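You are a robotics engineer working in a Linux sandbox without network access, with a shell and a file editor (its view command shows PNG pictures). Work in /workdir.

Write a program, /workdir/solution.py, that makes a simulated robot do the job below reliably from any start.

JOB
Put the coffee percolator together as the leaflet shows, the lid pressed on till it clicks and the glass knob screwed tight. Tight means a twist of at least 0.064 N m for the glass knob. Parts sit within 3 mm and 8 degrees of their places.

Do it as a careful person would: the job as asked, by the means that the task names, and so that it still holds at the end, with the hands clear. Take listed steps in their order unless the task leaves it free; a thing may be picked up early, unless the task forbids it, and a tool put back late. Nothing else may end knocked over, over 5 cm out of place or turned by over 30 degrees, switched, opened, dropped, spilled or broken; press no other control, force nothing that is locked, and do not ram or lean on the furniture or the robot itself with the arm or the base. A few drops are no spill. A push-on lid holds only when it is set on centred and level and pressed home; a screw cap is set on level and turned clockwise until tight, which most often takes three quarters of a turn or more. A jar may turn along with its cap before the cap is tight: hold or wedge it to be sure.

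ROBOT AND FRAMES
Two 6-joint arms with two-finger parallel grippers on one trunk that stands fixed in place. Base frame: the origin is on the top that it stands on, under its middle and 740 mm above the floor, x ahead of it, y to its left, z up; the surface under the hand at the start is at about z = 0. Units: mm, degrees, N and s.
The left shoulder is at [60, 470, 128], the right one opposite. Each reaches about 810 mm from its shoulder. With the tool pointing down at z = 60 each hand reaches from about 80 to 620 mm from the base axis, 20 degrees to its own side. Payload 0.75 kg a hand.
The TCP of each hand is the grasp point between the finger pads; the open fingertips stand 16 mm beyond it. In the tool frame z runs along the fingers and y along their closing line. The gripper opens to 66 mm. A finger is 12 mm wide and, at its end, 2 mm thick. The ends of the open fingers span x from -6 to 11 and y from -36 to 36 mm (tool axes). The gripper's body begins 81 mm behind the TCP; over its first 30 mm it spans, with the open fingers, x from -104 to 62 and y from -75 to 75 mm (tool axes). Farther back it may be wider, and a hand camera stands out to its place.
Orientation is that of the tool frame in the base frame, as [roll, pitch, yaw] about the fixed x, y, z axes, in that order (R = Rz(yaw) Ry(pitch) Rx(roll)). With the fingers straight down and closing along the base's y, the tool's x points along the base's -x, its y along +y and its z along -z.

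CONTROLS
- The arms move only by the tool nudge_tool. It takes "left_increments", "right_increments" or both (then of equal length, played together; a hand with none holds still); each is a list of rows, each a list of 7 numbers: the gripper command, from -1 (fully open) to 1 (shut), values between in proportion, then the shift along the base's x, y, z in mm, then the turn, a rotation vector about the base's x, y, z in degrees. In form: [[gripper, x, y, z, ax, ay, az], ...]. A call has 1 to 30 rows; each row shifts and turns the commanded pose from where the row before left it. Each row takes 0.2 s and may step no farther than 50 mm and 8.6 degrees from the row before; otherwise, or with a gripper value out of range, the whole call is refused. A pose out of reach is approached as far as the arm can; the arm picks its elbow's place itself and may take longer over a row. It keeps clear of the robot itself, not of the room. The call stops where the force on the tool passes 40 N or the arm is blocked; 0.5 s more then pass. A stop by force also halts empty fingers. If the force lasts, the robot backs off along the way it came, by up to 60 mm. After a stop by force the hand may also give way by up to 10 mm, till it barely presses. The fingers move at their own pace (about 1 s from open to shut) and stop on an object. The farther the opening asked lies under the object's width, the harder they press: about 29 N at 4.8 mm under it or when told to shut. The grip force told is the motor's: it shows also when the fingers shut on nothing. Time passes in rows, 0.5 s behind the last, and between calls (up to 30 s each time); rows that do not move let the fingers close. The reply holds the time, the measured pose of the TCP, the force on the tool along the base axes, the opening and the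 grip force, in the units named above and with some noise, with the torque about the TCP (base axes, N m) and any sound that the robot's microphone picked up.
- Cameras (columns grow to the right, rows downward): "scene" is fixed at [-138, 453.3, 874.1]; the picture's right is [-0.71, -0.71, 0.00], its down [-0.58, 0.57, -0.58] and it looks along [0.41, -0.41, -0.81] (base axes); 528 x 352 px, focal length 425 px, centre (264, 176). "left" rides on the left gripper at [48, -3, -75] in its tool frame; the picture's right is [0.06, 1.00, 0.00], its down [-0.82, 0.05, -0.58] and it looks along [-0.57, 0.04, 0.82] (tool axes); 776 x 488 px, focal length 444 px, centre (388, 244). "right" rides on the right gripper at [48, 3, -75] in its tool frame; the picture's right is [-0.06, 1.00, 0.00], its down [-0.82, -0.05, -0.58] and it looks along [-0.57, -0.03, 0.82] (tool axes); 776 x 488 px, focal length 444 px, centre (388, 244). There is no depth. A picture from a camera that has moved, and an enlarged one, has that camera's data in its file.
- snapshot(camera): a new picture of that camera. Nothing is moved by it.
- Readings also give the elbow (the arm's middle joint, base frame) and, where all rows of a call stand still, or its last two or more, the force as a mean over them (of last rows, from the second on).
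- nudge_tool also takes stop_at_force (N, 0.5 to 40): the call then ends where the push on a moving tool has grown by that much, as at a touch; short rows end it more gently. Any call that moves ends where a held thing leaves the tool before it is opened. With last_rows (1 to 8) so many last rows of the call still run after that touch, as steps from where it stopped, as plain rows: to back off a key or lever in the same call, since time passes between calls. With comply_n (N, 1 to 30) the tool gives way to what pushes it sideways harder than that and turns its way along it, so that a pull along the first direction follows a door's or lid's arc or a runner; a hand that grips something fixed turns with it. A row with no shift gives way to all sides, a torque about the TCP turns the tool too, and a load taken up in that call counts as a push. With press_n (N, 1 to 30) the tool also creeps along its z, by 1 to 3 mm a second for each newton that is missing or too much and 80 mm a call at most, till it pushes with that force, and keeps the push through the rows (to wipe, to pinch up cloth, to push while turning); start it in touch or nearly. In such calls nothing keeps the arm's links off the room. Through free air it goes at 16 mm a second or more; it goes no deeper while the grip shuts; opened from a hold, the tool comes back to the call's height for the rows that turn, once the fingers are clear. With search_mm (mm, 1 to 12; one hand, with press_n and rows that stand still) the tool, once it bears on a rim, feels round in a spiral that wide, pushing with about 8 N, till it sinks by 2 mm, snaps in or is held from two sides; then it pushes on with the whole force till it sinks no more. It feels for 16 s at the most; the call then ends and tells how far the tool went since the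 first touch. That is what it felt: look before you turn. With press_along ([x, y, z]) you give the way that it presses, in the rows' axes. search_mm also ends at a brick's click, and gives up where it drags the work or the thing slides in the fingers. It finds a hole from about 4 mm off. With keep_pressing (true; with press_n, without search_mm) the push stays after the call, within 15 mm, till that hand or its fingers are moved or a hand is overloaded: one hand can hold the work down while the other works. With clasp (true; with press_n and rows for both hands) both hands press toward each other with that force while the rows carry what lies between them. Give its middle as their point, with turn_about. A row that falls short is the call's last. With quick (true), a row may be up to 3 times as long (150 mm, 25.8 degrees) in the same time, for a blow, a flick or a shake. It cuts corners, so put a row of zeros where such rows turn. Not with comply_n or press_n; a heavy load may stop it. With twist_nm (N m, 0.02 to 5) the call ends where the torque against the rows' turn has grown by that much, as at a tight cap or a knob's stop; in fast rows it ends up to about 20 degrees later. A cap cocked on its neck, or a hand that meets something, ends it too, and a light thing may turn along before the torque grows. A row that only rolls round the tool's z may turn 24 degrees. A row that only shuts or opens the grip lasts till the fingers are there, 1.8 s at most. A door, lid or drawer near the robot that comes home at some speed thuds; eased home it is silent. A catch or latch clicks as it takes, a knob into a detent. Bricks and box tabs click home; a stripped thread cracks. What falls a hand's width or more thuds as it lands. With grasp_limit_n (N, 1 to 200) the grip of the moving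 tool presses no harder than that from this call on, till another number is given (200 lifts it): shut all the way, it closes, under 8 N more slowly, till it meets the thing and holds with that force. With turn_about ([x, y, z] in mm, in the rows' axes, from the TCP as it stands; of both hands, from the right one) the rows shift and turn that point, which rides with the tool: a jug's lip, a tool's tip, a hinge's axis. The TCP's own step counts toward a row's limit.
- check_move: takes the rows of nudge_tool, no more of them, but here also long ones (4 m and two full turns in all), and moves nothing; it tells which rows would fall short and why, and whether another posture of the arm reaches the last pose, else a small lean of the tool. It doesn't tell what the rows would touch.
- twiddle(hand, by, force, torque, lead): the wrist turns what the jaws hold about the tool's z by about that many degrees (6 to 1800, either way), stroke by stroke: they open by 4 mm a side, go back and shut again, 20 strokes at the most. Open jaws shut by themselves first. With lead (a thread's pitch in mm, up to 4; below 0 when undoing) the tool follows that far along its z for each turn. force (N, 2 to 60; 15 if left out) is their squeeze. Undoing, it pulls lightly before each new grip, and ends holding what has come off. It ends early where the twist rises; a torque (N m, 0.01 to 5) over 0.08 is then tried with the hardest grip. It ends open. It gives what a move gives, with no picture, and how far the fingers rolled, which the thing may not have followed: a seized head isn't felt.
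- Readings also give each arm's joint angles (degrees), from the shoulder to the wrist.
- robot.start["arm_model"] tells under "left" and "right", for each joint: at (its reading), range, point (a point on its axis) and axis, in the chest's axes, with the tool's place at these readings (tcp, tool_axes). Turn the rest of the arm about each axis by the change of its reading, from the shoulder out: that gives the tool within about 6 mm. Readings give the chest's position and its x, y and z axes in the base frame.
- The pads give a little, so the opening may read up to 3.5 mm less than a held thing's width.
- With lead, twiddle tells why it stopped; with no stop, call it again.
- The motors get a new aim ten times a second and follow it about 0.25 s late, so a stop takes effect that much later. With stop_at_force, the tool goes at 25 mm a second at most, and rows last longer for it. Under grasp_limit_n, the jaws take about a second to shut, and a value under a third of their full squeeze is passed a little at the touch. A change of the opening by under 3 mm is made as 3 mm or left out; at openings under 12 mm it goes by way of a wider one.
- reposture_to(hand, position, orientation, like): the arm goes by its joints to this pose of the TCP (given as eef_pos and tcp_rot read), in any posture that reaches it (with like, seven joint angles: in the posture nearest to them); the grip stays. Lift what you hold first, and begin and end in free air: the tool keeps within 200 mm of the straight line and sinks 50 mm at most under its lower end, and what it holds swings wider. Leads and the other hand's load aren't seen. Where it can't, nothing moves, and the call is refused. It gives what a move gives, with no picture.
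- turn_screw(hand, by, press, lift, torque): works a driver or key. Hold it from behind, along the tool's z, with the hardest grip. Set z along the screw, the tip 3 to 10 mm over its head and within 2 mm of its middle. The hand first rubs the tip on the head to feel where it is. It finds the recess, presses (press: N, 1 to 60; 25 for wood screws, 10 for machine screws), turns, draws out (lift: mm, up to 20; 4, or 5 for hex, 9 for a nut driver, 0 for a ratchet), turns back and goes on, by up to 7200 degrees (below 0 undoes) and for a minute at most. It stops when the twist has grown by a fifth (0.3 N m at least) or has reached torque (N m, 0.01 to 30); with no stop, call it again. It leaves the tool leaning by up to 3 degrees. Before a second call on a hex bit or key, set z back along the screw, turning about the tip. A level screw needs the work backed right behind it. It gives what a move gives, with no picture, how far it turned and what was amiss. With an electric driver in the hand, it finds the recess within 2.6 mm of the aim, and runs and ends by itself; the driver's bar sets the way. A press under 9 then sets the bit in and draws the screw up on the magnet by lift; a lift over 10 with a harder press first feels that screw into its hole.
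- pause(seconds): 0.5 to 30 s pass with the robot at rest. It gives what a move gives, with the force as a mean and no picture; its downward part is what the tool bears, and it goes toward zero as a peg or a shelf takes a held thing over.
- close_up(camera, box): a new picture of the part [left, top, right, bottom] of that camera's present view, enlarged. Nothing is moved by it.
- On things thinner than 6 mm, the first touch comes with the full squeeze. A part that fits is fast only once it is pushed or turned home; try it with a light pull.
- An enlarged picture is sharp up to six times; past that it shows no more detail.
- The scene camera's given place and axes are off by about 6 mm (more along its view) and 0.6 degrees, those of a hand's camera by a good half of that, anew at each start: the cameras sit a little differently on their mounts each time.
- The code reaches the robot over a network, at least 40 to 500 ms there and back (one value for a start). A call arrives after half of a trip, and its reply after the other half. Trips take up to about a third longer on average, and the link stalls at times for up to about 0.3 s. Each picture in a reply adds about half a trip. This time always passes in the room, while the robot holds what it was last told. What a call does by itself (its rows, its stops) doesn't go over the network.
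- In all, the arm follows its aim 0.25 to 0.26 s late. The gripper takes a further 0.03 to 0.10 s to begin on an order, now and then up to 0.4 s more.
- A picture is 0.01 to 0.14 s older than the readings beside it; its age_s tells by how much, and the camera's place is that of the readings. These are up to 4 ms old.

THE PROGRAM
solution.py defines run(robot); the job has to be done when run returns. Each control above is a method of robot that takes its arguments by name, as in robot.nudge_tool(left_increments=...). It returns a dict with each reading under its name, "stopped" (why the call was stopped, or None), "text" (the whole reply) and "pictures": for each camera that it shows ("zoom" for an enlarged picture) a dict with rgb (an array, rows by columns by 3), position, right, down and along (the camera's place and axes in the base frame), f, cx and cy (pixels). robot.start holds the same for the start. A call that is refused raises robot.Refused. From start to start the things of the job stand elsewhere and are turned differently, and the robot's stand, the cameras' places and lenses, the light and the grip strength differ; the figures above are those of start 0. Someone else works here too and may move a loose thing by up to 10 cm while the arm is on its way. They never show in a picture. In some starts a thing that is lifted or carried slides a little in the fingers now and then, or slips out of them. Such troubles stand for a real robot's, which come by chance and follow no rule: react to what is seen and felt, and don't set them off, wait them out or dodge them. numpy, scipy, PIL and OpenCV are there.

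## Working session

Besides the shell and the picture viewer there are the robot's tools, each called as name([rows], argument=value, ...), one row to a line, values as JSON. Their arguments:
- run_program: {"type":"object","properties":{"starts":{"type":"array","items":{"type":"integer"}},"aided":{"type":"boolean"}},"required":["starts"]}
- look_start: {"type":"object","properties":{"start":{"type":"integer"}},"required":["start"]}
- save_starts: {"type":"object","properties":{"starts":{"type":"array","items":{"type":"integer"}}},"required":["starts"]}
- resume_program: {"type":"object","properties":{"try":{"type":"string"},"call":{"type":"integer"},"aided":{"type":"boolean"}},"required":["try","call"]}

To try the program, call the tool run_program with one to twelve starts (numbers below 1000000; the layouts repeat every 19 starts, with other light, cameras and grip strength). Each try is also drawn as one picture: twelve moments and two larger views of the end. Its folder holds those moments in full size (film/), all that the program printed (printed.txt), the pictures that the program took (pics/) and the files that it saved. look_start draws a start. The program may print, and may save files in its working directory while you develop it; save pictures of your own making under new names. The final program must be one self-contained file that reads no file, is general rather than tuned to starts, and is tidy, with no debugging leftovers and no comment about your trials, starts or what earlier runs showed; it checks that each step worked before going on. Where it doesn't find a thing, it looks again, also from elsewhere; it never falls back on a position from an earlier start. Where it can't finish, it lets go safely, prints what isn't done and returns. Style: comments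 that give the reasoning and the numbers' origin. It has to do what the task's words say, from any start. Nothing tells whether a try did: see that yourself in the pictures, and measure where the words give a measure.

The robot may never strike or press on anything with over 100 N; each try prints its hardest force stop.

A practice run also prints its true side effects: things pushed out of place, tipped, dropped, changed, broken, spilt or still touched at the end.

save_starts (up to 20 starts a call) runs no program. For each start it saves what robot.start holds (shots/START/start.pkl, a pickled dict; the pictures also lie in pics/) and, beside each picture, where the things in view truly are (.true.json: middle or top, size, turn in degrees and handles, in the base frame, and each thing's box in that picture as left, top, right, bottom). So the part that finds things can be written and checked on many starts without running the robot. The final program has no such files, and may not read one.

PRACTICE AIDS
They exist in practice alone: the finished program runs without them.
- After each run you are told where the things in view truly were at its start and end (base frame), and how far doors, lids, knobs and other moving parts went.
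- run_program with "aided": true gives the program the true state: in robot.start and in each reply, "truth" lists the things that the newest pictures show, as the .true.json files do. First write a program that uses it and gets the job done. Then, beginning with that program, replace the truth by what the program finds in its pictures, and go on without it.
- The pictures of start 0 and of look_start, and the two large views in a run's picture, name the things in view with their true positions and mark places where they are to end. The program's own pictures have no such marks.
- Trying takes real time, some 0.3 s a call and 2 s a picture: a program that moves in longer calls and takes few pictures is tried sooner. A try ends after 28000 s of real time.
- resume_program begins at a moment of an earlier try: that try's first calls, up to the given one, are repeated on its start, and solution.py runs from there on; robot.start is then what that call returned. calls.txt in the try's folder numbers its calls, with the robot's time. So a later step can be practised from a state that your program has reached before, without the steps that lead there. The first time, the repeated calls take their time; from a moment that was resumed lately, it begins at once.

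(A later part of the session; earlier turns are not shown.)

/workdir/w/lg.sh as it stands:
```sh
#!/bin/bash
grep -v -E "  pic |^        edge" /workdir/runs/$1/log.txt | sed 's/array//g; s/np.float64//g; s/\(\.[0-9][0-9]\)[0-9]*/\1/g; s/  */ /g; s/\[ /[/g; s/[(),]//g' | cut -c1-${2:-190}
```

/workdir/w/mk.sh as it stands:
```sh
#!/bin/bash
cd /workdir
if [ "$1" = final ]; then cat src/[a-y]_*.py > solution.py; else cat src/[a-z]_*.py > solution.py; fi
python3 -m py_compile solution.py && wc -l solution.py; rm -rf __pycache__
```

```bash
cd /workdir; cat src/b_vision.py; cat w/topple.py; cat src/z_dev.py
```

```text
# ---------------------------------------------------------------------------
# The parts.  All are turned shapes, so each is a list of circles and cylinder
# outlines about its axis: radii and heights over its foot in mm, measured in
# enlarged pictures.  "shade" weighs the change of red, green and blue going
# outward across the edge where its sign is known; "arc" is the stretch that
# shows, in degrees to either side of the direction of the camera.
# ---------------------------------------------------------------------------

Edge = namedtuple("Edge", "r z shade arc top", defaults=(None, (0, 180), None))
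BLUE, YELLOW, LIGHT = np.array([[-1, 0, 1], [0.9, 0.2, -0.5], [0.58, 0.58, 0.58]])
NEAR, FAR = (0, 85), (95, 180)

SHAPES = {
    "pot": [Edge(55.7, 135, -BLUE), Edge(53.55, 135, BLUE)],
    "stem": [Edge(25, 3, arc=(0, 150)), Edge(8.8, 50, arc=(0, 140)), Edge(4, 60, top=128),
             Edge(1.9, 134, LIGHT)],
    "tip": [Edge(3, 0), Edge(2.1, 0, LIGHT)],
    "spring": [Edge(6.9, 14.3, -LIGHT), Edge(5, 14.3, LIGHT)],
    "basket": [Edge(44, 42), Edge(41.4, 42), Edge(4.5, 41, LIGHT)],
    "filter": [Edge(38.5, 2, -YELLOW), Edge(11, 16, arc=(80, 180)), Edge(7.45, 16, LIGHT)],
    "spreader": [Edge(47, 7), Edge(4.5, 19, LIGHT), Edge(9, 19, arc=(0, 90))],
    "lid": [Edge(58, 10, -BLUE), Edge(18, 31.6), Edge(13.3, 31.6, LIGHT)],
    "knob": [Edge(18, 10, arc=(0, 120)), Edge(18, 6, arc=(0, 70)), Edge(12.7, 6, LIGHT),
             Edge(16, 12, top=23)],
}

# The ways in which the slim parts come to lie if they fall over: the edges that then show from
# above, the axis' slope in degrees, the foot's height, how far from the foot the part is gripped,
# and what a true sighting scores.  The knob rests on its side, its bevel or its head.
Fall = namedtuple("Fall", "edges slope height hold score")
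TOP, UPPER = (0, 60), (0, 90)
FALLS = {
    "stem": [Fall([Edge(25, 0, arc=TOP), Edge(25, 4, arc=TOP), Edge(8.8, 48.5, arc=TOP),
                   Edge(3, 17, top=44), Edge(3, 54, top=92), Edge(3, 94, top=131)], -8, 25, 80, 0.25)],
    "spring": [Fall([Edge(7.5, 2, top=14), *(Edge(7, z, arc=TOP) for z in (2, 8, 14))], 0, 7.5, 8, 0.25)],
    "knob": [Fall([Edge(12.7, 0, arc=UPPER), Edge(12.7, 6, arc=(30, 90)), Edge(12.7, 1, top=5),
                   Edge(16, 12, top=23), Edge(12, 29, arc=(0, 80))], -9, 19, 17, 0.14),
             Fall([Edge(12.7, 0, arc=(90, 180)), Edge(12.7, 6, arc=UPPER), Edge(18, 6),
                   Edge(16, 12, top=23), Edge(16, 24, arc=(0, 70))], -50, 29.5, 17, 0.22),
             Fall([Edge(12.7, 0), Edge(18, 6)], -90, 32, 17, 0.36)],
}

Sighting = namedtuple("Sighting", "foot axis match seen")


class Picture:
    """A picture with its camera's place, and a mask of what the fingers leave free."""

    def __init__(self, raw, position, axes):
        self.rgb = raw["rgb"].astype(np.float32)
        self.position, self.axes = position, axes
        self.f, self.centre = raw["f"], np.array([raw["cx"], raw["cy"]])
        self.free = np.zeros(self.rgb.shape[:2], np.uint8)
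        self.free[3:-3, 3:-3] = 1

    def project(self, points):
        local = (points - self.position) @ self.axes
        return self.centre + self.f * local[..., :2] / np.maximum(local[..., 2:], 1.0)

    def scale(self, point):
        """Pixels to the millimetre at that point."""
        return self.f / max((point - self.position) @ self.axes[:, 2], 1.0)

    def hide(self, corners):
        hull = cv2.convexHull(self.project(corners).astype(np.int32))
        cv2.fillConvexPoly(self.free, hull, 0)

    def shows(self, pixels):
        return sample(self.free, pixels[None], cv2.INTER_NEAREST, cv2.BORDER_CONSTANT)[0] > 0


def sample(image, pixels, way=cv2.INTER_LINEAR, border=cv2.BORDER_REPLICATE):
    # A pixel's middle lies half a pixel past its index.
    return cv2.remap(image, (pixels - 0.5).astype(np.float32), None, way, borderMode=border)


def across(axis, toward):
    """Two unit vectors square to the axis, the first as near to "toward" as may be."""
    second = unit(np.cross(axis, toward + 1e-6))
    return np.cross(second, axis), second


def outline(edges, foot, axis, eye):
    """Points along the edges as seen from the eye: place, tangent, outward way, edge number."""
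    u, v = across(axis, eye - foot)
    found = []
    for number, edge in enumerate(edges):
        if edge.top is None:
            # Large circles get more points, since they tell more.
            count = int((12 + 5 * np.sqrt(edge.r)) * (edge.arc[1] - edge.arc[0]) / 180)
            half = np.radians(np.linspace(*edge.arc, 2 * count + 1)[1::2])
            height = np.full(count, float(edge.z))
        elif (eye - foot) @ u < 4 * edge.r:
            continue  # From nearly straight above, a cylinder shows no sides.
        else:
            count = int(3 * np.sqrt(edge.top - edge.z))
            half = np.full(count, np.arccos(edge.r / ((eye - foot) @ u)))
            height = np.linspace(edge.z, edge.top, count)
        around, height = np.r_[half, -half][:, None], np.r_[height, height][:, None]
        outward = np.cos(around) * u + np.sin(around) * v
        tangent = np.cross(axis, outward) if edge.top is None else np.tile(axis, (2 * count, 1))
        found.append((foot + edge.r * outward + height * axis, tangent, outward,
                      np.full(2 * count, number)))
    return [np.concatenate(column) for column in zip(*found)]


def edges_across(picture, pixels, normals, shades, reach):
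    """The three strongest edges within reach (px) along each normal: offsets and weights."""
    steps = np.arange(-reach - 4, reach + 4.1, 0.5)
    along = normals[:, ::-1] * [1, -1]
    colour = sum(sample(picture.rgb, (pixels + side * along)[:, None] + steps[:, None] * normals[:, None])
                 for side in (-1, 0, 1)) / 3
    slope = 2 * gaussian_filter1d(colour, 1.6, axis=1, order=1)[:, 6:-6]
    signed = shades.any(axis=1)[:, None]
    strength = np.where(signed, np.einsum("ijk,ik->ij", slope, shades), np.linalg.norm(slope, axis=2))
    before, here, after = strength[:, :-2], strength[:, 1:-1], strength[:, 2:]
    # Grain gives slopes of up to 2 grey levels a pixel; from 12 on an edge is beyond doubt.
    peaks = np.where((here > before) & (here >= after) & (here > 2.5), here, 0)
    offsets = steps[7:-7] + 0.25 * (before - after) / np.minimum(before - 2 * here + after, -1e-6)
    best = np.argsort(-peaks, axis=1)[:, :3]
    peaks, offsets = np.take_along_axis(peaks, best, 1), np.take_along_axis(offsets, best, 1)
    return np.where(peaks > 0, offsets, 1e3), np.sqrt(np.minimum(peaks / 12, 1))


def agree(jacobian, offsets, weights, stiffness, rest, slack, guess):
    """The step that puts most points on an edge; the stiffness draws it toward "rest".

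    Rims have two edges close together and much is hidden, so with "guess" random
    handfuls of edges are tried first and the one that suits most others is kept."""
    size = jacobian.shape[1]
    step = np.zeros(size)
    if guess:
        chance = weights.ravel() ** 2 + 1e-9
        picks = np.random.default_rng(0).choice(chance.size, (1500, size), p=chance / chance.sum())
        rows, wanted = jacobian[picks // 3], offsets.ravel()[picks][..., None]
        steps = np.linalg.solve(rows.transpose(0, 2, 1) @ rows + stiffness,
                                ((rows * wanted).sum(1) + stiffness @ rest)[..., None])[..., 0]
        steps[0] = 0
        miss = ((steps @ jacobian.T)[..., None] - offsets).astype(np.float32) / (1.5 * slack)
        fit = (weights.astype(np.float32) * np.maximum(0, 1 - miss * miss)).max(2).sum(1)
        step = steps[np.argmax(fit - 2 * (((steps - rest) @ stiffness) * (steps - rest)).sum(1))]
    every = np.arange(len(offsets))
    for width in slack * np.array([3, 2.2, 1.8, 1.5, 1.5, 1.5]):
        nearest = np.abs(offsets - (jacobian @ step)[:, None]).argmin(1)
        miss = offsets[every, nearest] - jacobian @ step
        weight = weights[every, nearest] * np.maximum(0, 1 - (miss / width) ** 2) ** 2
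        step = np.linalg.solve(jacobian.T @ (jacobian * weight[:, None]) + stiffness,
                               jacobian.T @ (weight * offsets[every, nearest]) + stiffness @ rest)
    return step, weights[every, nearest] * (np.abs(miss) < slack)


def pixel_frame(picture, points, tangents, outward):
    """Pixels, outward normals in the picture, and the pixels moved along them per mm of shift."""
    pixels = picture.project(points)
    moved = np.stack([(picture.project(points + 0.01 * e) - pixels) * 100 for e in np.eye(3)], 2)
    normals = np.einsum("ijk,ik->ij", moved, tangents)[:, ::-1] * [1, -1]
    normals /= np.linalg.norm(normals, axis=1)[:, None] + 1e-9
    normals *= np.where(np.einsum("ij,ijk,ik->i", normals, moved, outward) < 0, -1, 1)[:, None]
    return pixels, normals, np.einsum("ij,ijk->ik", normals, moved)


def fit(picture, edges, foot, axis, reach=3.0, lean=5.0, rise=30.0):
    """Lay a shape on the picture's edges, from a guess that is right to "reach" mm.

    "lean" (degrees) and "rise" (mm) say how far its axis and height are in doubt."""
    first_foot, first_axis = foot, axis
    shades = np.array([np.zeros(3) if e.shade is None else e.shade for e in edges])
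    scale = picture.scale(foot + edges[0].z * axis)
    # The circles are really polygons, up to 0.12 mm off round; a round wire's edges are softer yet.
    slack = max(1.0, (0.3 if edges is SHAPES["spring"] else 0.12) * scale)
    for span, guess in ((max(reach * scale, 4), True), (max(reach * scale / 2, 4), True),
                        (3 * slack, False), (2 * slack, False)):
        points, tangents, outward, number = outline(edges, foot, axis, picture.position)
        pixels, normals, shift = pixel_frame(picture, points, tangents, outward)
        shown = picture.shows(pixels)
        if shown.sum() < 12:
            return Sighting(foot, axis, 0.0, 0.0)
        pivot = foot + edges[0].z * axis
        tilts = np.array(across(axis, np.array([0.3, 0.9, 0.1])))
        jacobian = np.c_[shift, np.radians(np.cross(points - pivot, shift) @ tilts.T)][shown]
        offsets, weights = edges_across(picture, pixels[shown], normals[shown], shades[number[shown]], span)
        stiffness = np.diag((slack / np.array([30, 30, rise, lean, lean])) ** 2)
        rest = np.r_[first_foot + edges[0].z * first_axis - pivot, tilts @ swing(axis, first_axis)]
        step, hits = agree(jacobian, offsets, weights, stiffness, rest, slack, guess)
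        axis = turn(step[3:] @ tilts) @ axis
        foot = pivot + step[:3] - edges[0].z * axis
    return Sighting(foot, axis, hits.mean(), shown.mean())


def grain_in(picture, smooth, plane):
    """Draw a picture flat on a grid of points, and tell for each how edges run there.

    Returns the cosine and sine of twice their normal's angle, and what the picture shows."""
    pixels = picture.project(plane)
    drawn = sample(smooth, pixels)
    free = sample(picture.free, pixels, cv2.INTER_NEAREST, cv2.BORDER_CONSTANT)
    gx, gy = cv2.Sobel(drawn, -1, 1, 0) / 8, cv2.Sobel(drawn, -1, 0, 1) / 8
    xx, yy, xy = (np.einsum("ijk,ijk->ij", a, b) for a, b in ((gx, gx), (gy, gy), (gx, gy)))
    # Each edge counts alike once its slope is over 5 grey levels a cell.
    norm = free / (xx + yy + 25)
    return np.array([(xx - yy) * norm, 2 * xy * norm, free])


def candidates(picture, edges, foot, axis, half, heights, count):
    """Likely places of a shape within "half" mm of the foot, best first.

    The picture is drawn flat into the plane of each circle, where the circle is
    round, and every place is scored by how well the edges there run round it."""
    circles = [e for e in edges if e.top is None and e.r >= 0.3 * edges[0].r]
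    scale = picture.scale(foot)
    grain = max(edges[0].r / 30, half / 200, 0.7 / scale)
    smooth = cv2.GaussianBlur(picture.rgb, (0, 0), max(0.5, 0.5 * grain * scale))
    u, v = across(axis, picture.position - foot)
    cells = int((half + edges[0].r) / grain) + 3
    x, y = np.meshgrid(*[np.arange(-cells, cells + 1) * grain] * 2)
    plane = foot + x[..., None] * u + y[..., None] * v
    scores = np.zeros((len(heights),) + x.shape, np.float32)
    for edge in circles:
        size = int(edge.r / grain) + 3
        i, j = np.meshgrid(*[np.arange(-size, size + 1)] * 2)
        around = np.arctan2(j, i)
        band = np.exp(-0.5 * (np.hypot(i, j) - edge.r / grain) ** 2)
        band *= (np.degrees(np.abs(around)) >= edge.arc[0]) & (np.degrees(np.abs(around)) <= edge.arc[1])
        band *= np.sqrt(edge.r) / band.sum()
        for score, height in zip(scores, heights):
            cosine, sine, _ = grain_in(picture, smooth, plane + (height + edge.z) * axis)
            score += cv2.filter2D(cosine, -1, band * np.cos(2 * around))
            score += cv2.filter2D(sine, -1, band * np.sin(2 * around))
    best = np.where(np.maximum(np.abs(x), np.abs(y)) <= half, scores.max(0), 0)
    rows, columns = np.nonzero((best == maximum_filter(best, int(0.5 * edges[0].r / grain) | 1)) & (best > 0))
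    order = np.argsort(-best[rows, columns])[:count]
    return [plane[i, j] + heights[scores[:, i, j].argmax()] * axis for i, j in zip(rows[order], columns[order])]


def search(picture, name, foot, half, heights, count=3, lean=0.5, axis=UP):
    """Sightings of a part within "half" mm of the foot, best first."""
    edges, heights = SHAPES[name], np.asarray(heights, float)
    # The spring's round wire gives no sharp size, so its height is taken as told.
    rise = 0.1 if name == "spring" else max(np.ptp(heights) / 2, 1.5)
    found = [fit(picture, edges, place, axis, min(4.0, 0.3 * edges[0].r), lean, rise)
             for place in candidates(picture, edges, foot, axis, half, heights, count)]
    return sorted((s for s in found if s.seen > 0.3), key=lambda s: -s.match * min(s.seen, 0.6))


def search_fallen(pictures, earlier, fall, middle, half, heading=None):
    """A fallen part's place to grip, within "half" mm of the middle, and its axis; finer if the heading is known.

    All pictures are drawn into the same level planes, 1 mm a cell and 2 mm apart; only what
    truly lies in a plane adds up there.  What showed in the earlier pictures is taken off."""
    margin = fall.hold + 20  # no outline reaches farther from the place to grip
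    size = 2 * (half + margin) + 1
    # Enlarged pictures are drawn finer at first, or the spring's coils would blur.
    fine = int(np.clip(round(pictures[0].scale(middle) / 1.5), 1, 3))
    x, y = np.meshgrid(*[(np.arange(size * fine) + 0.5) / fine - size / 2] * 2)

    def mean_grain(group, plane):
        total = sum((grain_in(picture, picture.rgb, plane) for picture in group), np.zeros((3, *x.shape)))
        grain = np.dstack(total[:2] / (total[2] + 0.5)).astype(np.float32)
        return cv2.GaussianBlur(cv2.resize(grain, (size, size), interpolation=cv2.INTER_AREA), (0, 0), 1)

    @cache
    def grain_at(level):
        plane = np.dstack([x + middle[0], y + middle[1], 0 * x + 2 * level])
        now, then = mean_grain(pictures, plane), mean_grain(earlier, plane)
        return now * np.clip(1 - (now * then).sum(2) / ((now * now).sum(2) + 1e-6), 0, 1)[..., None]

    # From one heading to the next no edge moves by over 4 mm.  It may lie on other things.
    step, found = 300 / margin, []
    poses = (product(np.arange(0, 360, step), [0], [3]) if heading is None else
             product(heading + step * np.arange(-2, 2.1, 0.5), range(-2, 9, 2), (0, 2.5, 5, 8)))
    for heading, slope, floor in poses:
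        axis = turn([0, 0, heading]) @ turn([0, -fall.slope - slope, 0]) @ [1, 0, 0]
        grip = (floor + fall.height + fall.hold * axis[2]) * UP
        points, tangents, _, number = outline(fall.edges, grip - fall.hold * axis, axis, 1e4 * UP)
        doubled = -np.c_[tangents[:, 0] ** 2 - tangents[:, 1] ** 2, 2 * tangents[:, 0] * tangents[:, 1]]
        scores = np.zeros((len(fall.edges), 2 * half + 1, 2 * half + 1), np.float32)
        cells = np.rint(points / [1, 1, 2]).astype(int) + [margin, margin, 0]
        for (j, i, level), way, k in zip(cells, doubled / np.bincount(number)[number, None], number):
            scores[k] += cv2.transform(grain_at(level)[i:i + 2 * half + 1, j:j + 2 * half + 1], way[None])
        # By the geometric mean every edge has to show: a tray's rim alone is no stem.
        score = np.exp(np.log(np.maximum(scores, 0.03)).mean(0))
        i, j = np.unravel_index(score.argmax(), score.shape)
        found.append(Sighting(grip + middle * LEVEL + [j - half, i - half, 0], axis,
                              score[i, j] / fall.score, 1))
    return max(found, key=lambda s: s.match)


def measure_fallen(pictures, name, spot):
    """The way of lying that suits enlarged pictures of this spot best, and the sighting for it."""
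    found = []
    for fall in FALLS[name]:
        rough = search_fallen(pictures, [], fall, spot, 35)
        found.append((fall, search_fallen(pictures, [], fall, rough.foot, 8, bearing(rough.axis))))
    return max(found, key=lambda pair: pair[1].match)


# The outline of one finger as its own camera sees it, in the tool frame with y
# counted from the pad: both corners of its end, and a point along each side.
FINGER_END = np.array([[7.4, 0, 16.5], [-2.5, 0, 16.5]])
FINGER_LINES = [(FINGER_END[0], FINGER_END[1], [0, -1, 0]),
                (FINGER_END[1], [-15.7, 3.7, -20], [0, -1, 0]),
                (FINGER_END[0] + [0, 1.9, 0], [12.6, 14.0, -10], [1, 0, 1])]
FINGER = np.array([[9, -1, 17.5], [-4, -1, 17.5], [9, 3, 17.5], [19, 26, -36], [-28, 5, -49],
                   [-30, 70, -49], [20, 70, -40]])
FINGER_MOUNT = np.array([[x, y, -45] for x in (-30, 29) for y in (5, 70)])


def on_fingers(points, opening):
    return [(points + [0, opening / 2, 0]) * [1, side, 1] for side in (-1, 1)]


def finger_shift(picture, opening):
    """How far the fingers lie from where a picture posed in the tool frame expects them."""
    share = np.linspace(0.12, 0.88, 12)[:, None]
    points, tangents, outward = (
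        np.concatenate(on_fingers(np.concatenate(rows), gap)) for rows, gap in (
            ([a + share * (b - a) for a, b, _ in FINGER_LINES], opening),
            ([0 * share + unit(b - a) for a, b, _ in FINGER_LINES], 0),
            ([0 * share + way for _, _, way in FINGER_LINES], 0)))
    shift = np.zeros(3)
    for reach, slack in ((50, 3.0), (20, 2.0), (8, 1.5), (4, 1.2)):
        pixels, normals, jacobian = pixel_frame(picture, points + shift, tangents, outward)
        offsets, weights = edges_across(picture, pixels, normals, np.tile(LIGHT, (len(points), 1)), reach)
        step, hits = agree(jacobian, offsets, weights, 0.02 * np.eye(3), -shift, slack, reach > 4)
        shift += step
    return shift, hits.mean()

_pick = Job.pick; DONE = set()
def pick(job, A, name, tried):
    if name not in FALLS or name in DONE: return _pick(job, A, name, tried)
    DONE.add(name); rng = np.random.default_rng(int(abs(job.pot[0] * 100 + job.pot[1] * 1000)) + len(DONE))
    twice = rng.random() < .5
    hold, deg, h = dict(spring=(9, 85, 26), knob=(17, 105 if twice else 90, 38 if twice else 27), stem=(70, 90, 52))[name]
    c = job.lying[name].foot * LEVEL; A.open(66)
    A.go(c + 185 * UP, tool_axes(A.linkage.outward(c), -15)); job.lying[name] = job.measure(A, name, job.lying[name], 15)
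    job.homes[name] = job.lying[name].foot; c = job.lying[name].foot * LEVEL
    way = turn([0, 0, rng.uniform(90, 270)]) @ [1, 0, 0]; like = turn([0, 0, rng.uniform(0, 360)]) @ [1, 0, 0]
    job.worth = lambda arm, axes, *a: min(Job.worth(job, arm, axes, *a), 20) + 4 * (axes[:, 2] @ like)
    try: job.overturn(A, name, job.lying[name].foot + hold * UP, range(0, 360, 30), deg, c + h * UP + way * (30 if name == "stem" else 0))
    finally: del job.worth
    raise Trouble("TEST: toppled on purpose")
Job.pick = pick


# ---- development layer
import time, pickle, traceback
np.set_printoptions(precision=2, suppress=True, linewidth=170)
DEV = dict(n=0, log=open("log.txt", "w"), tiles=[], truth={}, robot=None, recs=[])
def dlog(*a):
    print(*a, file=DEV["log"]); DEV["log"].flush()
Job.note = lambda self, *a: dlog("   ", *a)
_fit = fit
def fit(picture, edges, *a, **k):
    s = _fit(picture, edges, *a, **k)
    if hasattr(picture, "fits"): picture.fits.append((edges, s))
    return s
def flush():
    for n, pic, tag in DEV["tiles"]:
        d = pic.rgb.astype("u1").copy()
        cs, _ = cv2.findContours(pic.free, cv2.RETR_LIST, cv2.CHAIN_APPROX_SIMPLE); cv2.drawContours(d, cs, -1, (255, 0, 255), 1)
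        best = {}
        for e, s in pic.fits:
            if id(e) not in best or s.match * min(s.seen, .3) > best[id(e)][1].match * min(best[id(e)][1].seen, .3): best[id(e)] = (e, s)
        txt = tag
        for e, s in best.values():
            txt += " %.2f/%.2f" % (s.match, s.seen)
            for p in pic.project(outline(e, s.foot, s.axis, pic.position)[0]):
                if abs(p).max() < 5000: cv2.circle(d, (int((p[0] - .5) * 16), int((p[1] - .5) * 16)), 22, (255, 0, 0), -1, cv2.LINE_AA, 4)
        cv2.putText(d, "%d %s" % (n, txt), (5, 22), 0, .7, (0, 255, 0), 2)
        cv2.imwrite("d%03d.jpg" % n, d[..., ::-1], [1, 85]); dlog("      pic", n, txt)
    DEV["tiles"] = []
_look = Arm.look
def look(self, *a, **k):
    flush(); shot = self.shoot(*a, **k); pic = self.view(shot); pic.fits = []; DEV["n"] += 1
    DEV["tiles"].append((DEV["n"], pic, self.side[0] + " " + DEV.get("tag", "")))
    DEV["recs"].append(dict(n=DEV["n"], tag=DEV.get("tag", ""), side=self.side, call=DEV["robot"].calls, pos=pic.position, axes=pic.axes, f=pic.f, c=pic.centre,
                            pose=self.linkage.pose(shot.joints), w=shot.opening, fits=pic.fits, held=self.held))
    return pic
Arm.look = look
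def plain(x):
    if isinstance(x, tuple) and hasattr(x, "_fields"): return ("__nt", type(x).__name__, [plain(v) for v in x])
    if isinstance(x, (list, tuple)): return type(x)(plain(v) for v in x)
    if isinstance(x, dict): return {k: plain(v) for k, v in x.items() if k != "pictures"} if "rgb" not in x else dict(x, rgb=x["rgb"].shape)
    if isinstance(x, (Arm, Linkage, Job)): return ("__ob", type(x).__name__, {k: plain(v) for k, v in x.__dict__.items() if k != "robot"})
    return x
def unplain(x, robot):
    if isinstance(x, tuple) and len(x) == 3 and isinstance(x[0], str) and x[0] == "__nt": return globals()[x[1]](*[unplain(v, robot) for v in x[2]])
    if isinstance(x, tuple) and len(x) == 3 and isinstance(x[0], str) and x[0] == "__ob":
        o = object.__new__(globals()[x[1]]); o.__dict__.update({k: unplain(v, robot) for k, v in x[2].items()}); o.robot = robot; return o
    if isinstance(x, (list, tuple)): return type(x)(unplain(v, robot) for v in x)
    if isinstance(x, dict): return {k: unplain(v, robot) for k, v in x.items()} if "rgb" not in x else dict(x, rgb=np.zeros(x["rgb"], "u1"))
    return x
def dump(job, nm, a):
    if nm != "survey": pickle.dump(plain(job), open("s%04d_%s_%s.pkl" % (DEV["robot"].calls, nm, "".join(x for x in a if isinstance(x, str))), "wb"))
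def wrap_step(cls, nm):
    f = getattr(cls, nm)
    def g(self, *a, **k):
        flush(); dump(self, nm, a); names = [x for x in a if isinstance(x, str)]; old = DEV.get("tag", ""); DEV["tag"] = nm + " " + " ".join(names)
        dlog("==", DEV["tag"], "call", DEV["robot"].calls, "t", self.arms[0].reply["clock"], self.arms[1].reply["clock"], "cpu %.0f" % time.process_time())
        try: return f(self, *a, **k)
        except Trouble as t:
            flush(); dlog("!! ", DEV["tag"], t); raise
        finally: flush(); DEV["tag"] = old
    setattr(cls, nm, g)
for nm in ("survey", "pick", "put", "inspect", "fasten", "refind", "recover", "set_down", "rescue"):
    if hasattr(Job, nm): wrap_step(Job, nm)
_cal = Arm.calibrate
def calibrate(self):
    m = _cal(self); dlog("cal", self.side, len(self.seen), len(m), "".join(f.name[0] for f in self.seen), np.round(m, 1), self.linkage.errors, self.mount_shift); return m
Arm.calibrate = calibrate
_votes = Job.votes
def votes(self, name, *a, **k):
    v = _votes(self, name, *a, **k); dlog("votes", name, [(np.round(s.foot).tolist(), round(float(s.match), 2), s.seen) for s in v[:3]]); return v
Job.votes = votes
_sight = Job.sight
def sight(self, arm, name, guess, *a, **k):
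    s = _sight(self, arm, name, guess, *a, **k)
    dlog("    sight", name, s and (s.foot, s.foot - guess.foot, np.degrees(s.axis[:2]), round(float(s.match), 2)), "pad", arm.where(), "w", arm.opening); return s
Job.sight = sight
_ch = Job.check_hold
def check_hold(self, arm, name):
    b = self.holding(arm).foot; _ch(self, arm, name)
    if name == "stem": dlog("    stem slid", self.holding(arm).foot - b)
Job.check_hold = check_hold
_edge = Arm.edge
def edge(self, goal, point, joints, *a, **k):
    q = self.joints; m0 = goal - self.where(point); _edge(self, goal, point, joints, *a, **k)
    dlog("        edge", joints, m0, "->", goal - self.where(point), "dq", self.joints - q)
Arm.edge = edge
class Proxy:
    def __init__(s, r): s.r = r; s.start = r.start; s.Refused = r.Refused; s.calls = 0; s.last = r.start
    def __getattr__(s, k):
        def f(**kw):
            s.calls += 1; r = getattr(s.r, k)(**kw)
            if "left_eef_pos" in r: s.last = r
            extra = [l for l in r["text"].split("\n") if not l.startswith(("left_", "right_", "clock", "chest", "stops so far", "right joints allow", "left joints allow")) and k not in ("snapshot", "close_up") and l.strip()]
            if extra or r.get("stopped"): dlog("  >>", s.calls, k, r.get("stopped"), " | ".join(extra)[:300])
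            return r
        return f
_run = run
def run(robot):
    DEV["robot"] = Proxy(robot)
    try:
        if "RESUME" in globals():
            import base64; DEV["robot"].calls = RESUME[0]
            job = unplain(pickle.loads(base64.b64decode(RESUME[1])), DEV["robot"])
            job.missed = getattr(job, "missed", []); job.homes = getattr(job, "homes", {})
            for a in job.arms:
                a.sounds = job.sounds; a.stops = getattr(a, "stops", 0); a.taken = getattr(a, "taken", None)
                if not hasattr(a.linkage, "ranges"): a.linkage.ranges = np.array([[-173, -102, 4, -173, -103, -173], [173, 68, 176, 173, 124, 173.]])
            resumed(job)
        else: _run(DEV["robot"])
    except Exception: dlog(traceback.format_exc()); print("CRASH", traceback.format_exc()[-150:])
    finally:
        flush(); dlog("end cpu %.0f" % time.process_time())
        for r in DEV["recs"]: r["fits"] = [([tuple(x) for x in e], tuple(s)) for e, s in r["fits"]]
        pickle.dump(DEV["recs"], open("recs.pkl", "wb"))
```

```bash
cd /workdir; w/mk.sh final; w/lg.sh 032_start0 210 | grep -v "^cal\|^votes" | head -120
```

```text
1449 solution.py
== survey call 0 t 0.0 0.0 cpu 1
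 sight stem [343.87 201.24 6.24] [-0.1  0.01 1.07] [0.16 -0.21] 0.79 pad [344.1 203.86 180.24] w 65.9
 overturn 20.68 21.37 45.0 45.0 0.70
 at [-1.32 -0.52 -0.99] [-50.92 -4.61 138.72 77.97 14.42 90.22]
 shut stem [1.32 0.52 0.99]
 at [-0.26 -0.15 0.13] [-63.81 1.39 136.77 76.41 32.77 -109.97]
== recover stem call 108 t 303.7 202.5 cpu 59
== refind stem call 110 t 305.4 202.5 cpu 59
== rescue stem call 174 t 368.4 433.4 cpu 71
 fallen [297.87 197.24 16.87] [296.87 198.24 18.87] 163.5 98.0 0.93
 overturn 6.70 27.96 35.0 61.12 0.57
 at [1.45 -1.62 3.16] [-62.22 3.58 136.71 62.09 27.19 83.26]
 shut stem [-1.45 1.62 -3.16]
!! rescue stem the hand stays 4 mm off the stem
!! refind stem the hand stays 4 mm off the stem
!! recover stem the hand stays 4 mm off the stem
== recover stem call 198 t 528.0 433.4 cpu 98
== refind stem call 201 t 535.7 433.4 cpu 98
== rescue stem call 266 t 607.8 672.7 cpu 110
 fallen [301.87 195.24 16.87] [296.87 197.24 18.87] 163.5 98.0 0.95
 overturn 6.74 27.96 35.0 61.12 0.57
 at [-0.76 0.46 -0.95] [-62.53 4.09 137.08 62.91 27.13 83.08]
 shut stem [0.76 -0.46 0.95]
!! rescue stem the grip on the stem is 18.3 mm wide
!! refind stem the grip on the stem is 18.3 mm wide
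!! recover stem the grip on the stem is 18.3 mm wide
== recover stem call 287 t 766.1 672.7 cpu 136
== refind stem call 290 t 774.5 672.7 cpu 136
== rescue stem call 355 t 846.9 912.1 cpu 149
 fallen [294.87 195.24 16.87] [293.87 195.24 11.11] 174.0 100.0 0.92
 overturn 1.57 26.81 35.0 63.12 0.57
 at [-0.85 -0.31 0.14] [-66.12 7.4 133.43 58.86 34.93 74.85]
 shut stem [0.85 0.31 -0.14]
!! rescue stem the grip on the stem is 19.9 mm wide
!! refind stem the grip on the stem is 19.9 mm wide
!! recover stem the grip on the stem is 19.9 mm wide
== recover stem call 376 t 1003.2 912.1 cpu 172
== refind stem call 379 t 1011.9 912.1 cpu 172
== pick stem call 412 t 1083.8 912.1 cpu 177
 heading 45 36.51
 sight stem [340.6  198.66 6.1 ] [-0.01 0.41 1.01] [0.27 0.02] 0.79 pad [337.29 190.09 179.65] w 65.5
 heading 45 35.82
 sight stem [340.34 198.39 6.38] [-0.26 -0.26 0.29] [0.31 0.05] 0.74 pad [340.4 195.71 169.03] w 65.5
 sight stem [340.55 198.53 6.59] [0.21 0.13 0.21] [0.23 0.02] 0.75 pad [340.08 198.7 123.87] w 33.5
 shut stem [-0.08 -0.66 0.25]
== put stem call 427 t 1107.8 912.1 cpu 178
 sight stem [194.76 22.45 151.63] [-0.19 -0.01 0.22] [0.59 -0.69] 0.73 pad [195.85 21. 268.24] w 6.6
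 stem slid [-0.2 0. -0.87]
 stem line [194.76 23.04 0.69] [-0. -0.59 -1.06]
 stem slid [0. -0. -0.17]
 stem line [194.79 23.17 -0.31] [1.06 -0.46 0.26]
 stem entered [0.76 -0.93 1.81] [0.4 0.3 1.1]
 stem slid [0. -0. 0.03]
 stem miss [0.76 -0.93 1.84]
== fasten stem call 448 t 1138.5 912.1 cpu 178
== inspect stem call 451 t 1143.6 912.1 cpu 178
 pot [194.68 23.15 0.09] tip [0.77 -0.69 140.01]
 sight stem [195.71 21.88 3.05] [1.03 -1.27 -2.04] [0.02 -0.16] 0.86 pad [181.87 49.9 217.74] w 65.9
 stem seated [1.03 -1.27 -2.04] 0.16 0.85 [] False
 sight spring None pad [286.19 206.31 180.26] w 65.9
== recover spring call 460 t 1158.9 912.1 cpu 179
== refind spring call 463 t 1162.4 912.1 cpu 179
== pick spring call 527 t 1225.9 1290.1 cpu 189
 heading 15 -0.37
 sight spring None pad [165.46 -221.95 165.58] w 65.9
!! pick spring the spring is not where it was
== recover spring call 531 t 1225.9 1303.1 cpu 189
== refind spring call 534 t 1225.9 1307.0 cpu 189
== pick spring call 598 t 1436.2 1372.0 cpu 199
 heading 150 23.30
 sight spring [314.37 159.53 5. ] [10.88 -3.51 -0. ] [0. 0.] 0.58 pad [299.08 158.23 161.61] w 65.9
 heading 150 28.34
 sight spring None pad [316.6 162.66 48.26] w 65.9
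!! pick spring the spring is not where it was
== recover spring call 606 t 1456.4 1372.0 cpu 199
== refind spring call 609 t 1463.2 1372.0 cpu 199
== rescue spring call 673 t 1529.4 1594.0 cpu 209
 fallen [168.37 330.53 10.5 ] [177.37 333.53 7.22] -92.14 92.0 0.73
 overturn 24.52 17.26 29.99 43.25 0.49
 at [-0.38 0.77 4.37] [-64.25 2.96 136.06 14.43 68.85 22.26]
 shut spring [0.38 -0.77 -4.37]
!! rescue spring the hand stays 4 mm off the spring
!! refind spring the hand stays 4 mm off the spring
!! recover spring the hand stays 4 mm off the spring
== recover spring call 696 t 1656.9 1594.0 cpu 212
== refind spring call 699 t 1664.5 1594.0 cpu 212
== rescue spring call 763 t 1730.6 1795.1 cpu 223
 fallen [163.37 330.53 10.5 ] [160.37 334.53 7.22] -92.14 92.0 0.73
 overturn 20.14 21.44 35.0 38.25 0.57
 at [0.28 2.09 2.48] [-68.54 6. 135.45 13.79 72.18 18.11]
 shut spring [-0.28 -2.09 -2.48]
!! rescue spring the grip on the spring is 0.0 mm wide
!! refind spring the grip on the spring is 0.0 mm wide
!! recover spring the grip on the spring is 0.0 mm wide
== recover spring call 787 t 1859.4 1795.1 cpu 227
== refind spring call 790 t 1867.8 1795.1 cpu 227
== rescue spring call 854 t 1933.7 1998.3 cpu 237
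 fallen [172.37 330.53 10.5 ] [150.37 333.53 7.22] -92.14 92.0 0.73
 overturn 19.43 21.44 35.0 38.25 0.57
 at [1.26 2.06 2.3 ] [-69.8 4.94 136.34 12.31 71.57 16.8 ]
 shut spring [-1.26 -2.06 -2.3 ]
!! rescue spring the grip on the spring is 0.0 mm wide
!! refind spring the grip on the spring is 0.0 mm wide
!! recover spring the grip on the spring is 0.0 mm wide
== recover spring call 878 t 2062.5 1998.3 cpu 241
== refind spring call 881 t 2070.9 1998.3 cpu 241
== rescue spring call 945 t 2136.9 2201.1 cpu 251
 fallen [166.37 329.53 10.5 ] [146.37 331.53 7.22] -86.78 92.00 0.74
 overturn 20.00 21.44 35.0 38.25 0.57
 >> 968 nudge_tool stopped in row 2 left hand: the force on the tool passed its limit at 42 N the readings are from after the stop; the commanded pose is now the measured one stopped in row 2 left hand: the for
!! rescue spring the left arm was stopped: stopped in row 2 left hand: the force on the tool passed its limit at 42 N the readings are from after the stop; the commanded pose is now the measured one
!! refind spring the left arm was stopped: stopped in row 2 left hand: the force on the tool passed its limit at 42 N the readings are from after the stop; the commanded pose is now the measured one
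!! recover spring the left arm was stopped: stopped in row 2 left hand: the force on the tool passed its limit at 42 N the readings are from after the stop; the commanded pose is now the measured one
== recover spring call 968 t 2263.7 2201.1 cpu 255
== refind spring call 971 t 2271.3 2201.1 cpu 255
== rescue spring call 1035 t 2337.3 2401.4 cpu 265
 fallen [173.37 330.53 10.5 ] [148.37 332.53 7.22] -92.14 92.0 0.72
 overturn 19.27 21.44 35.0 38.25 0.57
 at [-0.68 3.61 1.42] [-71.24 5.82 136.23 12.41 72.23 16.03]
 shut spring [0.68 -3.61 -1.42]
```

```bash
cd /workdir; w/lg.sh 032_start3 210 | grep -v "^cal" | sed -n '/pick knob/,$p' | head -90
```

```text
== pick knob call 1591 t 3447.6 3593.3 cpu 702
 heading -150 35.80
 sight knob [227.55 -191.61 3.88] [-0.02 -0.6  -0.12] [-0.02 -0.16] 0.92 pad [229.26 -187.29 162.72] w 65.9
 heading -150 40.80
 sight knob [227.07 -191.25 4.14] [-0.48 0.37 0.26] [0.14 -0.23] 0.92 pad [223.59 -188.54 64.47] w 65.9
 sight knob [226.85 -190.82 4.05] [-0.21 0.43 -0.09] [0.18 -0.32] 0.94 pad [226.13 -188.62 23.02] w 58.0
 shut knob [0.84 0.2 -0.44]
 >> 1607 nudge_tool stopped in row 10 right hand: the held thing left the tool; the commanded pose is now the measured one heard: thud | stopped in row 10 right hand: the held thing left the tool; the commanded
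!! pick knob the right arm was stopped: stopped in row 10 right hand: the held thing left the tool; the commanded pose is now the measured one
== recover knob call 1607 t 3447.6 3624.3 cpu 703
== refind knob call 1610 t 3447.6 3628.8 cpu 703
votes lid [[189.0 5.0 127.0] 1.57 2]
votes knob [[142.0 -265.0 5.0] 4.2 6]
== pick knob call 1642 t 3447.6 3694.3 cpu 708
 heading -75 40.80
 sight knob [142.42 -265.05 4.28] [0.73 -0.25 -0.43] [0.11 -0.1 ] 0.95 pad [137.71 -265.21 167.58] w 65.9
 heading -75 40.79
 sight knob [142.09 -264.39 4.62] [-0.33 0.66 0.33] [0.11 -0.23] 0.95 pad [137.97 -267.35 64.76] w 65.9
 sight knob [141.85 -263.89 4.31] [-0.24 0.49 -0.3 ] [0.38 -0.28] 0.97 pad [139.82 -264.45 24.22] w 58.0
 shut knob [0.75 -0.06 0.04]
== put knob call 1663 t 3447.6 3724.8 cpu 708
 sight knob [188.83 4.89 170.32] [-0.21 0.02 -1.61] [0.24 -0.5 ] 0.95 pad [190.86 7.45 190.19] w 31.7
 knob line [186.89 3.9 -0.09] [1.95 0.99 -0.59]
 sight knob [186.93 3.93 164.38] [-0.01 -0.01 -0.06] [0.81 0.11] 0.95 pad [189.14 6.71 184.26] w 31.7
 knob line [187.03 3.55 -0.07] [-0.11 0.38 -0.55]
 knob entered [-0.19 -0.18 0.75] [-0.5 -2.4 0.8]
 sight knob [187.09 3.69 157.74] [0.25 0.32 0.06] [0.01 -0.4 ] 0.95 pad [189.1 6.41 177.51] w 31.7
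 knob miss [0.14 0.03 0.86]
== fasten knob call 1680 t 3447.6 3753.7 cpu 709
 rolled 518 0.05 [-0.04 0.01 0.05] [187.05 4.29 157.39]
 rolled 488 0.06 [-0.19 -0.04 0.06] [186.95 4.82 157.33]
 rolled 458 0.06 [-0.35 0.02 0.06] [186.97 5.04 156.99]
 rolled 428 0.07 [-0.18 -0.01 0.07] [187.31 5.31 156.83]
 rolled 398 0.05 [-0.24 -0.23 0.05] [187.67 5.32 156.59]
 rolled 368 0.02 [-0.12 -0.08 0.02] [187.98 5.26 156.34]
 rolled 338 0.07 [-0.41 -0.22 0.07] [188.12 5.13 155.93]
 rolled 308 0.1 [-0.37 -0.18 0.1] [188.01 4.88 155.73]
 rolled 278 0.04 [-0.11 -0.19 0.04] [187.74 4.79 155.48]
 rolled 248 0.09 [0.0 -0.44 0.09] [187.45 5.73 155.17]
 rolled 220 0.05 [-0.02 -0.69 0.05] [187.01 6.32 155.08]
== inspect knob call 1696 t 3447.6 3780.5 cpu 709
 pot [187.16 5.36 -1.23] tip [-7. 8.86 140. ]
 sight knob [187.29 5.35 153.95] [0.13 -0.  1.89] [0.19 -0.29] 0.91 pad [177.67 -29.39 241.49] w 65.5
 knob seated [0.13 -0.  1.89] 0.34 0.91 ['snap'] False
 sight knob [186.29 5.25 154.75] [-1.04 -0.05 0.79] [0.1  -0.02] 0.87 pad [190.18 15.47 219.83] w 65.5
 sight knob [186.33 5.39 154.98] [0.04 0.14 0.23] [0.08 -0.32] 0.92 pad [187.57 6.32 174.38] w 57.6
 shut knob [-0.1 -0. 0.81]
== fasten knob call 1713 t 3447.6 3814.1 cpu 710
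 rolled 197 0.05 [-0.31 -0.1 0.05] [186.07 4.66 153.64]
 rolled 166 0.05 [0.41 -0.02 0.05] [185.82 5.33 153.38]
 rolled 137 0.03 [0.6 -0.41 0.03] [185.96 5.71 153.06]
 rolled 106 0.04 [0.41 -0.58 0.04] [186.16 5.87 152.83]
 rolled 76 0.0 [-0.02 -0.11 0.0] [186.63 5.99 152.63]
 rolled 47 0.06 [-0.13 -0.38 0.06] [187.48 5.96 152.34]
 rolled 41 0.07 [-0.27 -0.13 0.07] [187.6 5.96 152.3 ]
 rolled 36 0.03 [-0.1 -0.2 0.03] [187.7 5.81 152.27]
 rolled 31 0.11 [-0.24 -0.23 0.11] [187.79 5.78 152.2 ]
 rolled 26 0.14 [0.08 -0.26 0.14] [187.85 5.66 152.21]
 rolled 21 0.14 [-0.29 -0.14 0.14] [187.94 5.62 152.15]
 rolled 16 0.18 [0.17 -0.21 0.18] [188.03 5.4 152.09]
 rolled 11 0.15 [-0.46 -0.19 0.15] [188.06 5.37 152.11]
 rolled 7 0.37 [0.48 -0.02 0.37] [187.39 5.02 152.11]
end cpu 710
```

```bash
cd /workdir; w/lg.sh 032_start3 210 | grep -v "^cal" | grep -E "overturn|fallen|^ at|>>|!! rescue|== rescue" | head -50; echo ------4; w/lg.sh 032_start4 210 | grep -v "^cal" | grep -E "overturn|fallen|^ at|>>|!! rescue|== rescue|!! pick" | head -40; echo -----5;  w/lg.sh 032_start5 210 | grep -v "^cal" | grep -E "overturn|fallen|^ at|>>|!! rescue|== rescue|!! pick" | head -40
```

```text
 overturn 22.17 22.07 40.0 49.99 0.64
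 at [-1.39 0.41 -1.12] [-74.64 -1.34 131.8 55.64 51.09 71.13]
 at [0.15 0.01 -0.21] [-83.17 -0.37 143.52 80.94 46.71 -128.64]
== rescue stem call 168 t 353.9 418.4 cpu 71
 fallen [230.48 201.13 16.87] [233.48 201.13 21.64] 163.5 96.00 0.98
 overturn 23.84 26.44 40.0 54.12 -0.64
 at [0.37 0.06 -0.12] [-81.99 -0.2 144.8 72.58 38.58 -122.88]
 at [-0.55 -0.7 0.59] [-78.52 -5.78 143.57 83.59 46.97 55.21]
 overturn 17.73 21.82 35.0 50.00 0.57
 at [-0.37 0.99 -0.28] [-101.38 7.29 133.69 45.78 55.37 49.99]
 at [-0.74 0.86 -0.38] [-47.43 16.35 125.78 -41.23 73.23 144.82]
== rescue spring call 349 t 777.0 841.2 cpu 117
 fallen [139.55 192.4 10.5 ] [140.55 191.4 10.56] -161.78 86.0 1.00
 overturn 20.51 34.90 45.0 22.25 -0.70
 at [-0.06 -0.11 0.69] [-102.67 16.7 124.31 43.19 70.86 -144.83]
 at [-0.12 0.93 1.15] [-45.64 -0.33 136.35 -19.76 26.6 -132.56]
 >> 608 nudge_tool None heard: snap
 overturn 2.18 0.67 55.0 50.00 -0.81
 at [-0.05 0.93 0.07] [85.38 14.37 136.23 -23.84 82.56 163.74]
 at [0.87 -0.09 -0.01] [77.55 10.17 132.62 -17.4 86.58 -16.81]
== rescue knob call 708 t 1523.9 1459.3 cpu 151
 fallen [154.5 -348.11 19.34] [154.5 -350.11 15.76] 105.40 101.00 0.95
 overturn -6.14 27.26 50.0 42.17 -0.76
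 >> 722 nudge_tool None right hand out of reach approached as far as the arm can: row 14 row 14: the arm would meet the robot's body; short by 6.0 mm and 0.0 degrees
 >> 723 nudge_tool None right hand out of reach approached as far as the arm can: row 1 row 1: the arm would meet the robot's body; short by 5.0 mm and 1.0 degrees
 >> 724 nudge_tool None right hand out of reach approached as far as the arm can: row 1 row 1: the arm would meet the robot's body; short by 5.0 mm and 1.0 degrees
 >> 725 nudge_tool None right hand out of reach approached as far as the arm can: row 1 row 1: the arm would meet the robot's body; short by 5.0 mm and 1.0 degrees
 >> 726 nudge_tool None right hand out of reach approached as far as the arm can: row 1 row 1: the arm would meet the robot's body; short by 5.0 mm and 1.0 degrees
 >> 727 nudge_tool None right hand out of reach approached as far as the arm can: row 1 row 1: the arm would meet the robot's body; short by 5.0 mm and 1.0 degrees
 >> 728 nudge_tool None right hand out of reach approached as far as the arm can: row 1 row 1: the arm would meet the robot's body; short by 6.0 mm and 1.0 degrees
 >> 729 nudge_tool None right hand out of reach approached as far as the arm can: row 1 row 1: the arm would meet the robot's body; short by 5.0 mm and 1.0 degrees
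 >> 730 nudge_tool None right hand out of reach approached as far as the arm can: row 1 row 1: the arm would meet the robot's body; short by 5.0 mm and 1.0 degrees
 >> 731 nudge_tool None right hand out of reach approached as far as the arm can: row 1 row 1: the arm would meet the robot's body; short by 5.0 mm and 1.0 degrees
 >> 732 nudge_tool None right hand out of reach approached as far as the arm can: row 1 row 1: the arm would meet the robot's body; short by 5.0 mm and 1.0 degrees
 >> 733 nudge_tool None right hand out of reach approached as far as the arm can: row 1 row 1: the arm would meet the robot's body; short by 5.0 mm and 1.0 degrees
 >> 734 nudge_tool None right hand out of reach approached as far as the arm can: row 1 row 1: the arm would meet the robot's body; short by 5.0 mm and 1.0 degrees
 >> 735 nudge_tool None right hand out of reach approached as far as the arm can: row 1 row 1: the arm would meet the robot's body; short by 5.0 mm and 1.0 degrees
 at [-3.91 -6.89 66.37] [77.06 -0.94 134.74 -17.78 94.93 160.47]
!! rescue knob the hand stays 67 mm off the knob
== rescue knob call 802 t 1741.7 1676.9 cpu 182
 fallen [154.5 -348.11 19.34] [154.5 -349.11 16.34] 105.40 99.0 0.96
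 overturn -3.06 13.13 29.99 60.17 0.49
 >> 814 nudge_tool None right hand out of reach approached as far as the arm can: row 14 row 14: the arm would meet the robot's body; short by 5.0 mm and 0.0 degrees
 >> 815 nudge_tool None right hand out of reach approached as far as the arm can: row 1 row 1: the arm would meet the robot's body; short by 6.0 mm and 1.0 degrees
 >> 816 nudge_tool None right hand out of reach approached as far as the arm can: row 1 row 1: the arm would meet the robot's body; short by 6.0 mm and 1.0 degrees
 >> 817 nudge_tool None right hand out of reach approached as far as the arm can: row 1 row 1: the arm would meet the robot's body; short by 5.0 mm and 1.0 degrees
 >> 818 nudge_tool None right hand out of reach approached as far as the arm can: row 1 row 1: the arm would meet the robot's body; short by 5.0 mm and 1.0 degrees
 >> 819 nudge_tool None right hand out of reach approached as far as the arm can: row 1 row 1: the arm would meet the robot's body; short by 6.0 mm and 1.0 degrees
 >> 820 nudge_tool None right hand out of reach approached as far as the arm can: row 1 row 1: the arm would meet the robot's body; short by 6.0 mm and 1.0 degrees
 >> 821 nudge_tool None right hand out of reach approached as far as the arm can: row 1 row 1: the arm would meet the robot's body; short by 5.0 mm and 1.0 degrees
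------4
 overturn 21.43 21.50 55.0 35.0 -0.81
 at [-0.33 0.71 -0.65] [-15.94 11.87 122.32 -69.78 56.73 121.17]
 at [0.25 -0.03 -0.43] [-24.95 12.39 115.91 -42.59 55.06 -74.21]
== rescue stem call 168 t 383.6 454.7 cpu 73
 fallen [355.34 229.79 16.87] [354.34 227.79 19.42] 76.5 94.00 1.04
 overturn 24.46 27.57 35.0 57.12 -0.57
 at [-0.59 1.02 -0.25] [-21.92 14.94 119.3 -45.14 51.87 111.3 ]
 at [-0.22 -0.08 -0.59] [-64.04 12.83 120.75 72.98 61.53 53.78]
 overturn 18.60 22.57 45.0 40.0 -0.70
 at [-0.55 0.09 0.33] [-29.78 21.06 116.64 -37.78 74.83 140.83]
 >> 515 nudge_tool None heard: snap
 overturn 22.83 22.37 50.00 40.0 -0.76
 at [0.72 1.24 1.55] [0.69 8.35 142.12 43.97 68.08 -150.6 ]
 at [-0.41 0. -0.3 ] [5.44 0.58 143.06 38.39 62.77 39.81]
== rescue knob call 620 t 1434.4 1363.2 cpu 137
 fallen [263.01 -381.29 19.48] [263.01 -381.29 15.76] 154.05 101.0 1.05
 overturn -27.37 30.97 50.0 42.17 -0.76
!! rescue knob there is no room to stand the knob up
== rescue knob call 697 t 1630.9 1559.6 cpu 167
 fallen [262.01 -382.29 19.34] [262.01 -382.29 15.76] 158.10 101.00 1.05
 overturn -33.63 30.82 50.0 42.17 -0.76
!! rescue knob there is no room to stand the knob up
== rescue knob call 774 t 1830.5 1759.1 cpu 200
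 fallen [262.01 -381.29 19.34] [262.01 -382.29 15.76] 158.10 101.00 1.06
 overturn -33.63 30.86 50.0 42.17 -0.76
!! rescue knob there is no room to stand the knob up
== rescue knob call 851 t 2029.8 1958.5 cpu 232
 fallen [263.01 -384.29 19.48] [263.01 -381.29 15.76] 154.05 101.0 1.07
 overturn -27.37 30.88 50.0 42.17 -0.76
!! rescue knob there is no room to stand the knob up
== rescue knob call 928 t 2229.1 2157.7 cpu 265
 fallen [264.01 -384.29 19.48] [262.01 -382.29 15.76] 158.10 101.00 1.07
 overturn -33.63 31.10 50.0 42.17 -0.76
!! rescue knob there is no room to stand the knob up
== rescue knob call 1005 t 2427.8 2356.5 cpu 296
 fallen [262.01 -383.29 19.34] [263.01 -381.29 15.76] 154.05 101.0 1.09
 overturn -27.37 31.12 50.0 42.17 -0.76
!! rescue knob there is no room to stand the knob up
== rescue knob call 1082 t 2626.8 2555.9 cpu 328
 fallen [262.01 -381.29 19.34] [262.01 -382.29 15.76] 158.10 101.00 1.00
-----5
 overturn 19.30 19.30 45.0 45.0 0.70
 at [0.71 -0.77 1.24] [-38.97 0.28 132.68 -69.03 34.26 -72.71]
 at [-0.13 1.12 -0.18] [-43.96 6.57 129.46 -74.22 29.75 108.92]
== rescue stem call 171 t 398.0 472.4 cpu 74
 fallen [292.84 142.18 16.87] [289.84 180.18 11.11] -79.5 99.99 0.85
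 overturn 4.12 1.64 29.99 68.12 -0.49
 at [-0.13 0.66 -0.4 ] [-57.81 30.74 91.09 10.53 84.69 -160.34]
 at [-0.54 0.08 -0.07] [-86.14 16.06 125.69 78.79 68.55 43.31]
 >> 196 nudge_tool None heard: thud
 fallen [281.84 141.18 20.61] [274.84 105.18 19.42] -177.00 93.99 0.89
 overturn -13.01 19.39 20.0 72.12 0.34
 at [-1.14 -0.04 -0.49] [-69.61 17.85 108.9 25.08 47.61 93.81]
!! rescue stem the grip on the stem is 0.0 mm wide
== rescue stem call 288 t 745.9 819.6 cpu 117
 fallen [233.84 45.18 16.87] [233.84 46.18 16.11] -49.49 100.0 0.94
 overturn -42.62 -8.79 14.99 83.12 0.25
!! rescue stem there is no room to stand the stem up
== rescue stem call 365 t 956.6 1030.7 cpu 154
 fallen [233.84 45.18 16.87] [233.84 46.18 16.11] -49.49 100.0 0.95
 overturn -42.62 -8.54 14.99 83.12 0.25
!! rescue stem there is no room to stand the stem up
== rescue stem call 442 t 1165.9 1240.2 cpu 190
 fallen [233.84 45.18 16.87] [233.84 46.18 16.11] -49.49 100.0 0.95
 overturn -42.62 -8.45 14.99 83.12 0.25
!! rescue stem there is no room to stand the stem up
== rescue stem call 519 t 1375.2 1449.0 cpu 225
 fallen [233.84 45.18 16.87] [233.84 46.18 16.11] -49.49 100.0 0.94
 overturn -42.62 -8.61 14.99 83.12 0.25
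!! rescue stem there is no room to stand the stem up
== rescue stem call 596 t 1582.6 1656.3 cpu 260
 fallen [233.84 45.18 16.87] [233.84 46.18 16.11] -49.49 100.0 0.94
 overturn -42.62 -8.40 14.99 83.12 0.25
!! rescue stem there is no room to stand the stem up
== rescue stem call 673 t 1791.8 1865.8 cpu 295
 fallen [233.84 45.18 16.87] [233.84 46.18 16.11] -49.49 100.0 0.95
 overturn -42.62 -8.87 14.99 83.12 0.25
!! rescue stem there is no room to stand the stem up
== rescue stem call 750 t 2000.8 2074.8 cpu 332
 fallen [233.84 45.18 16.87] [232.84 45.18 16.11] -50.99 99.99 0.96
 overturn -42.80 -8.67 14.99 83.12 0.25
```

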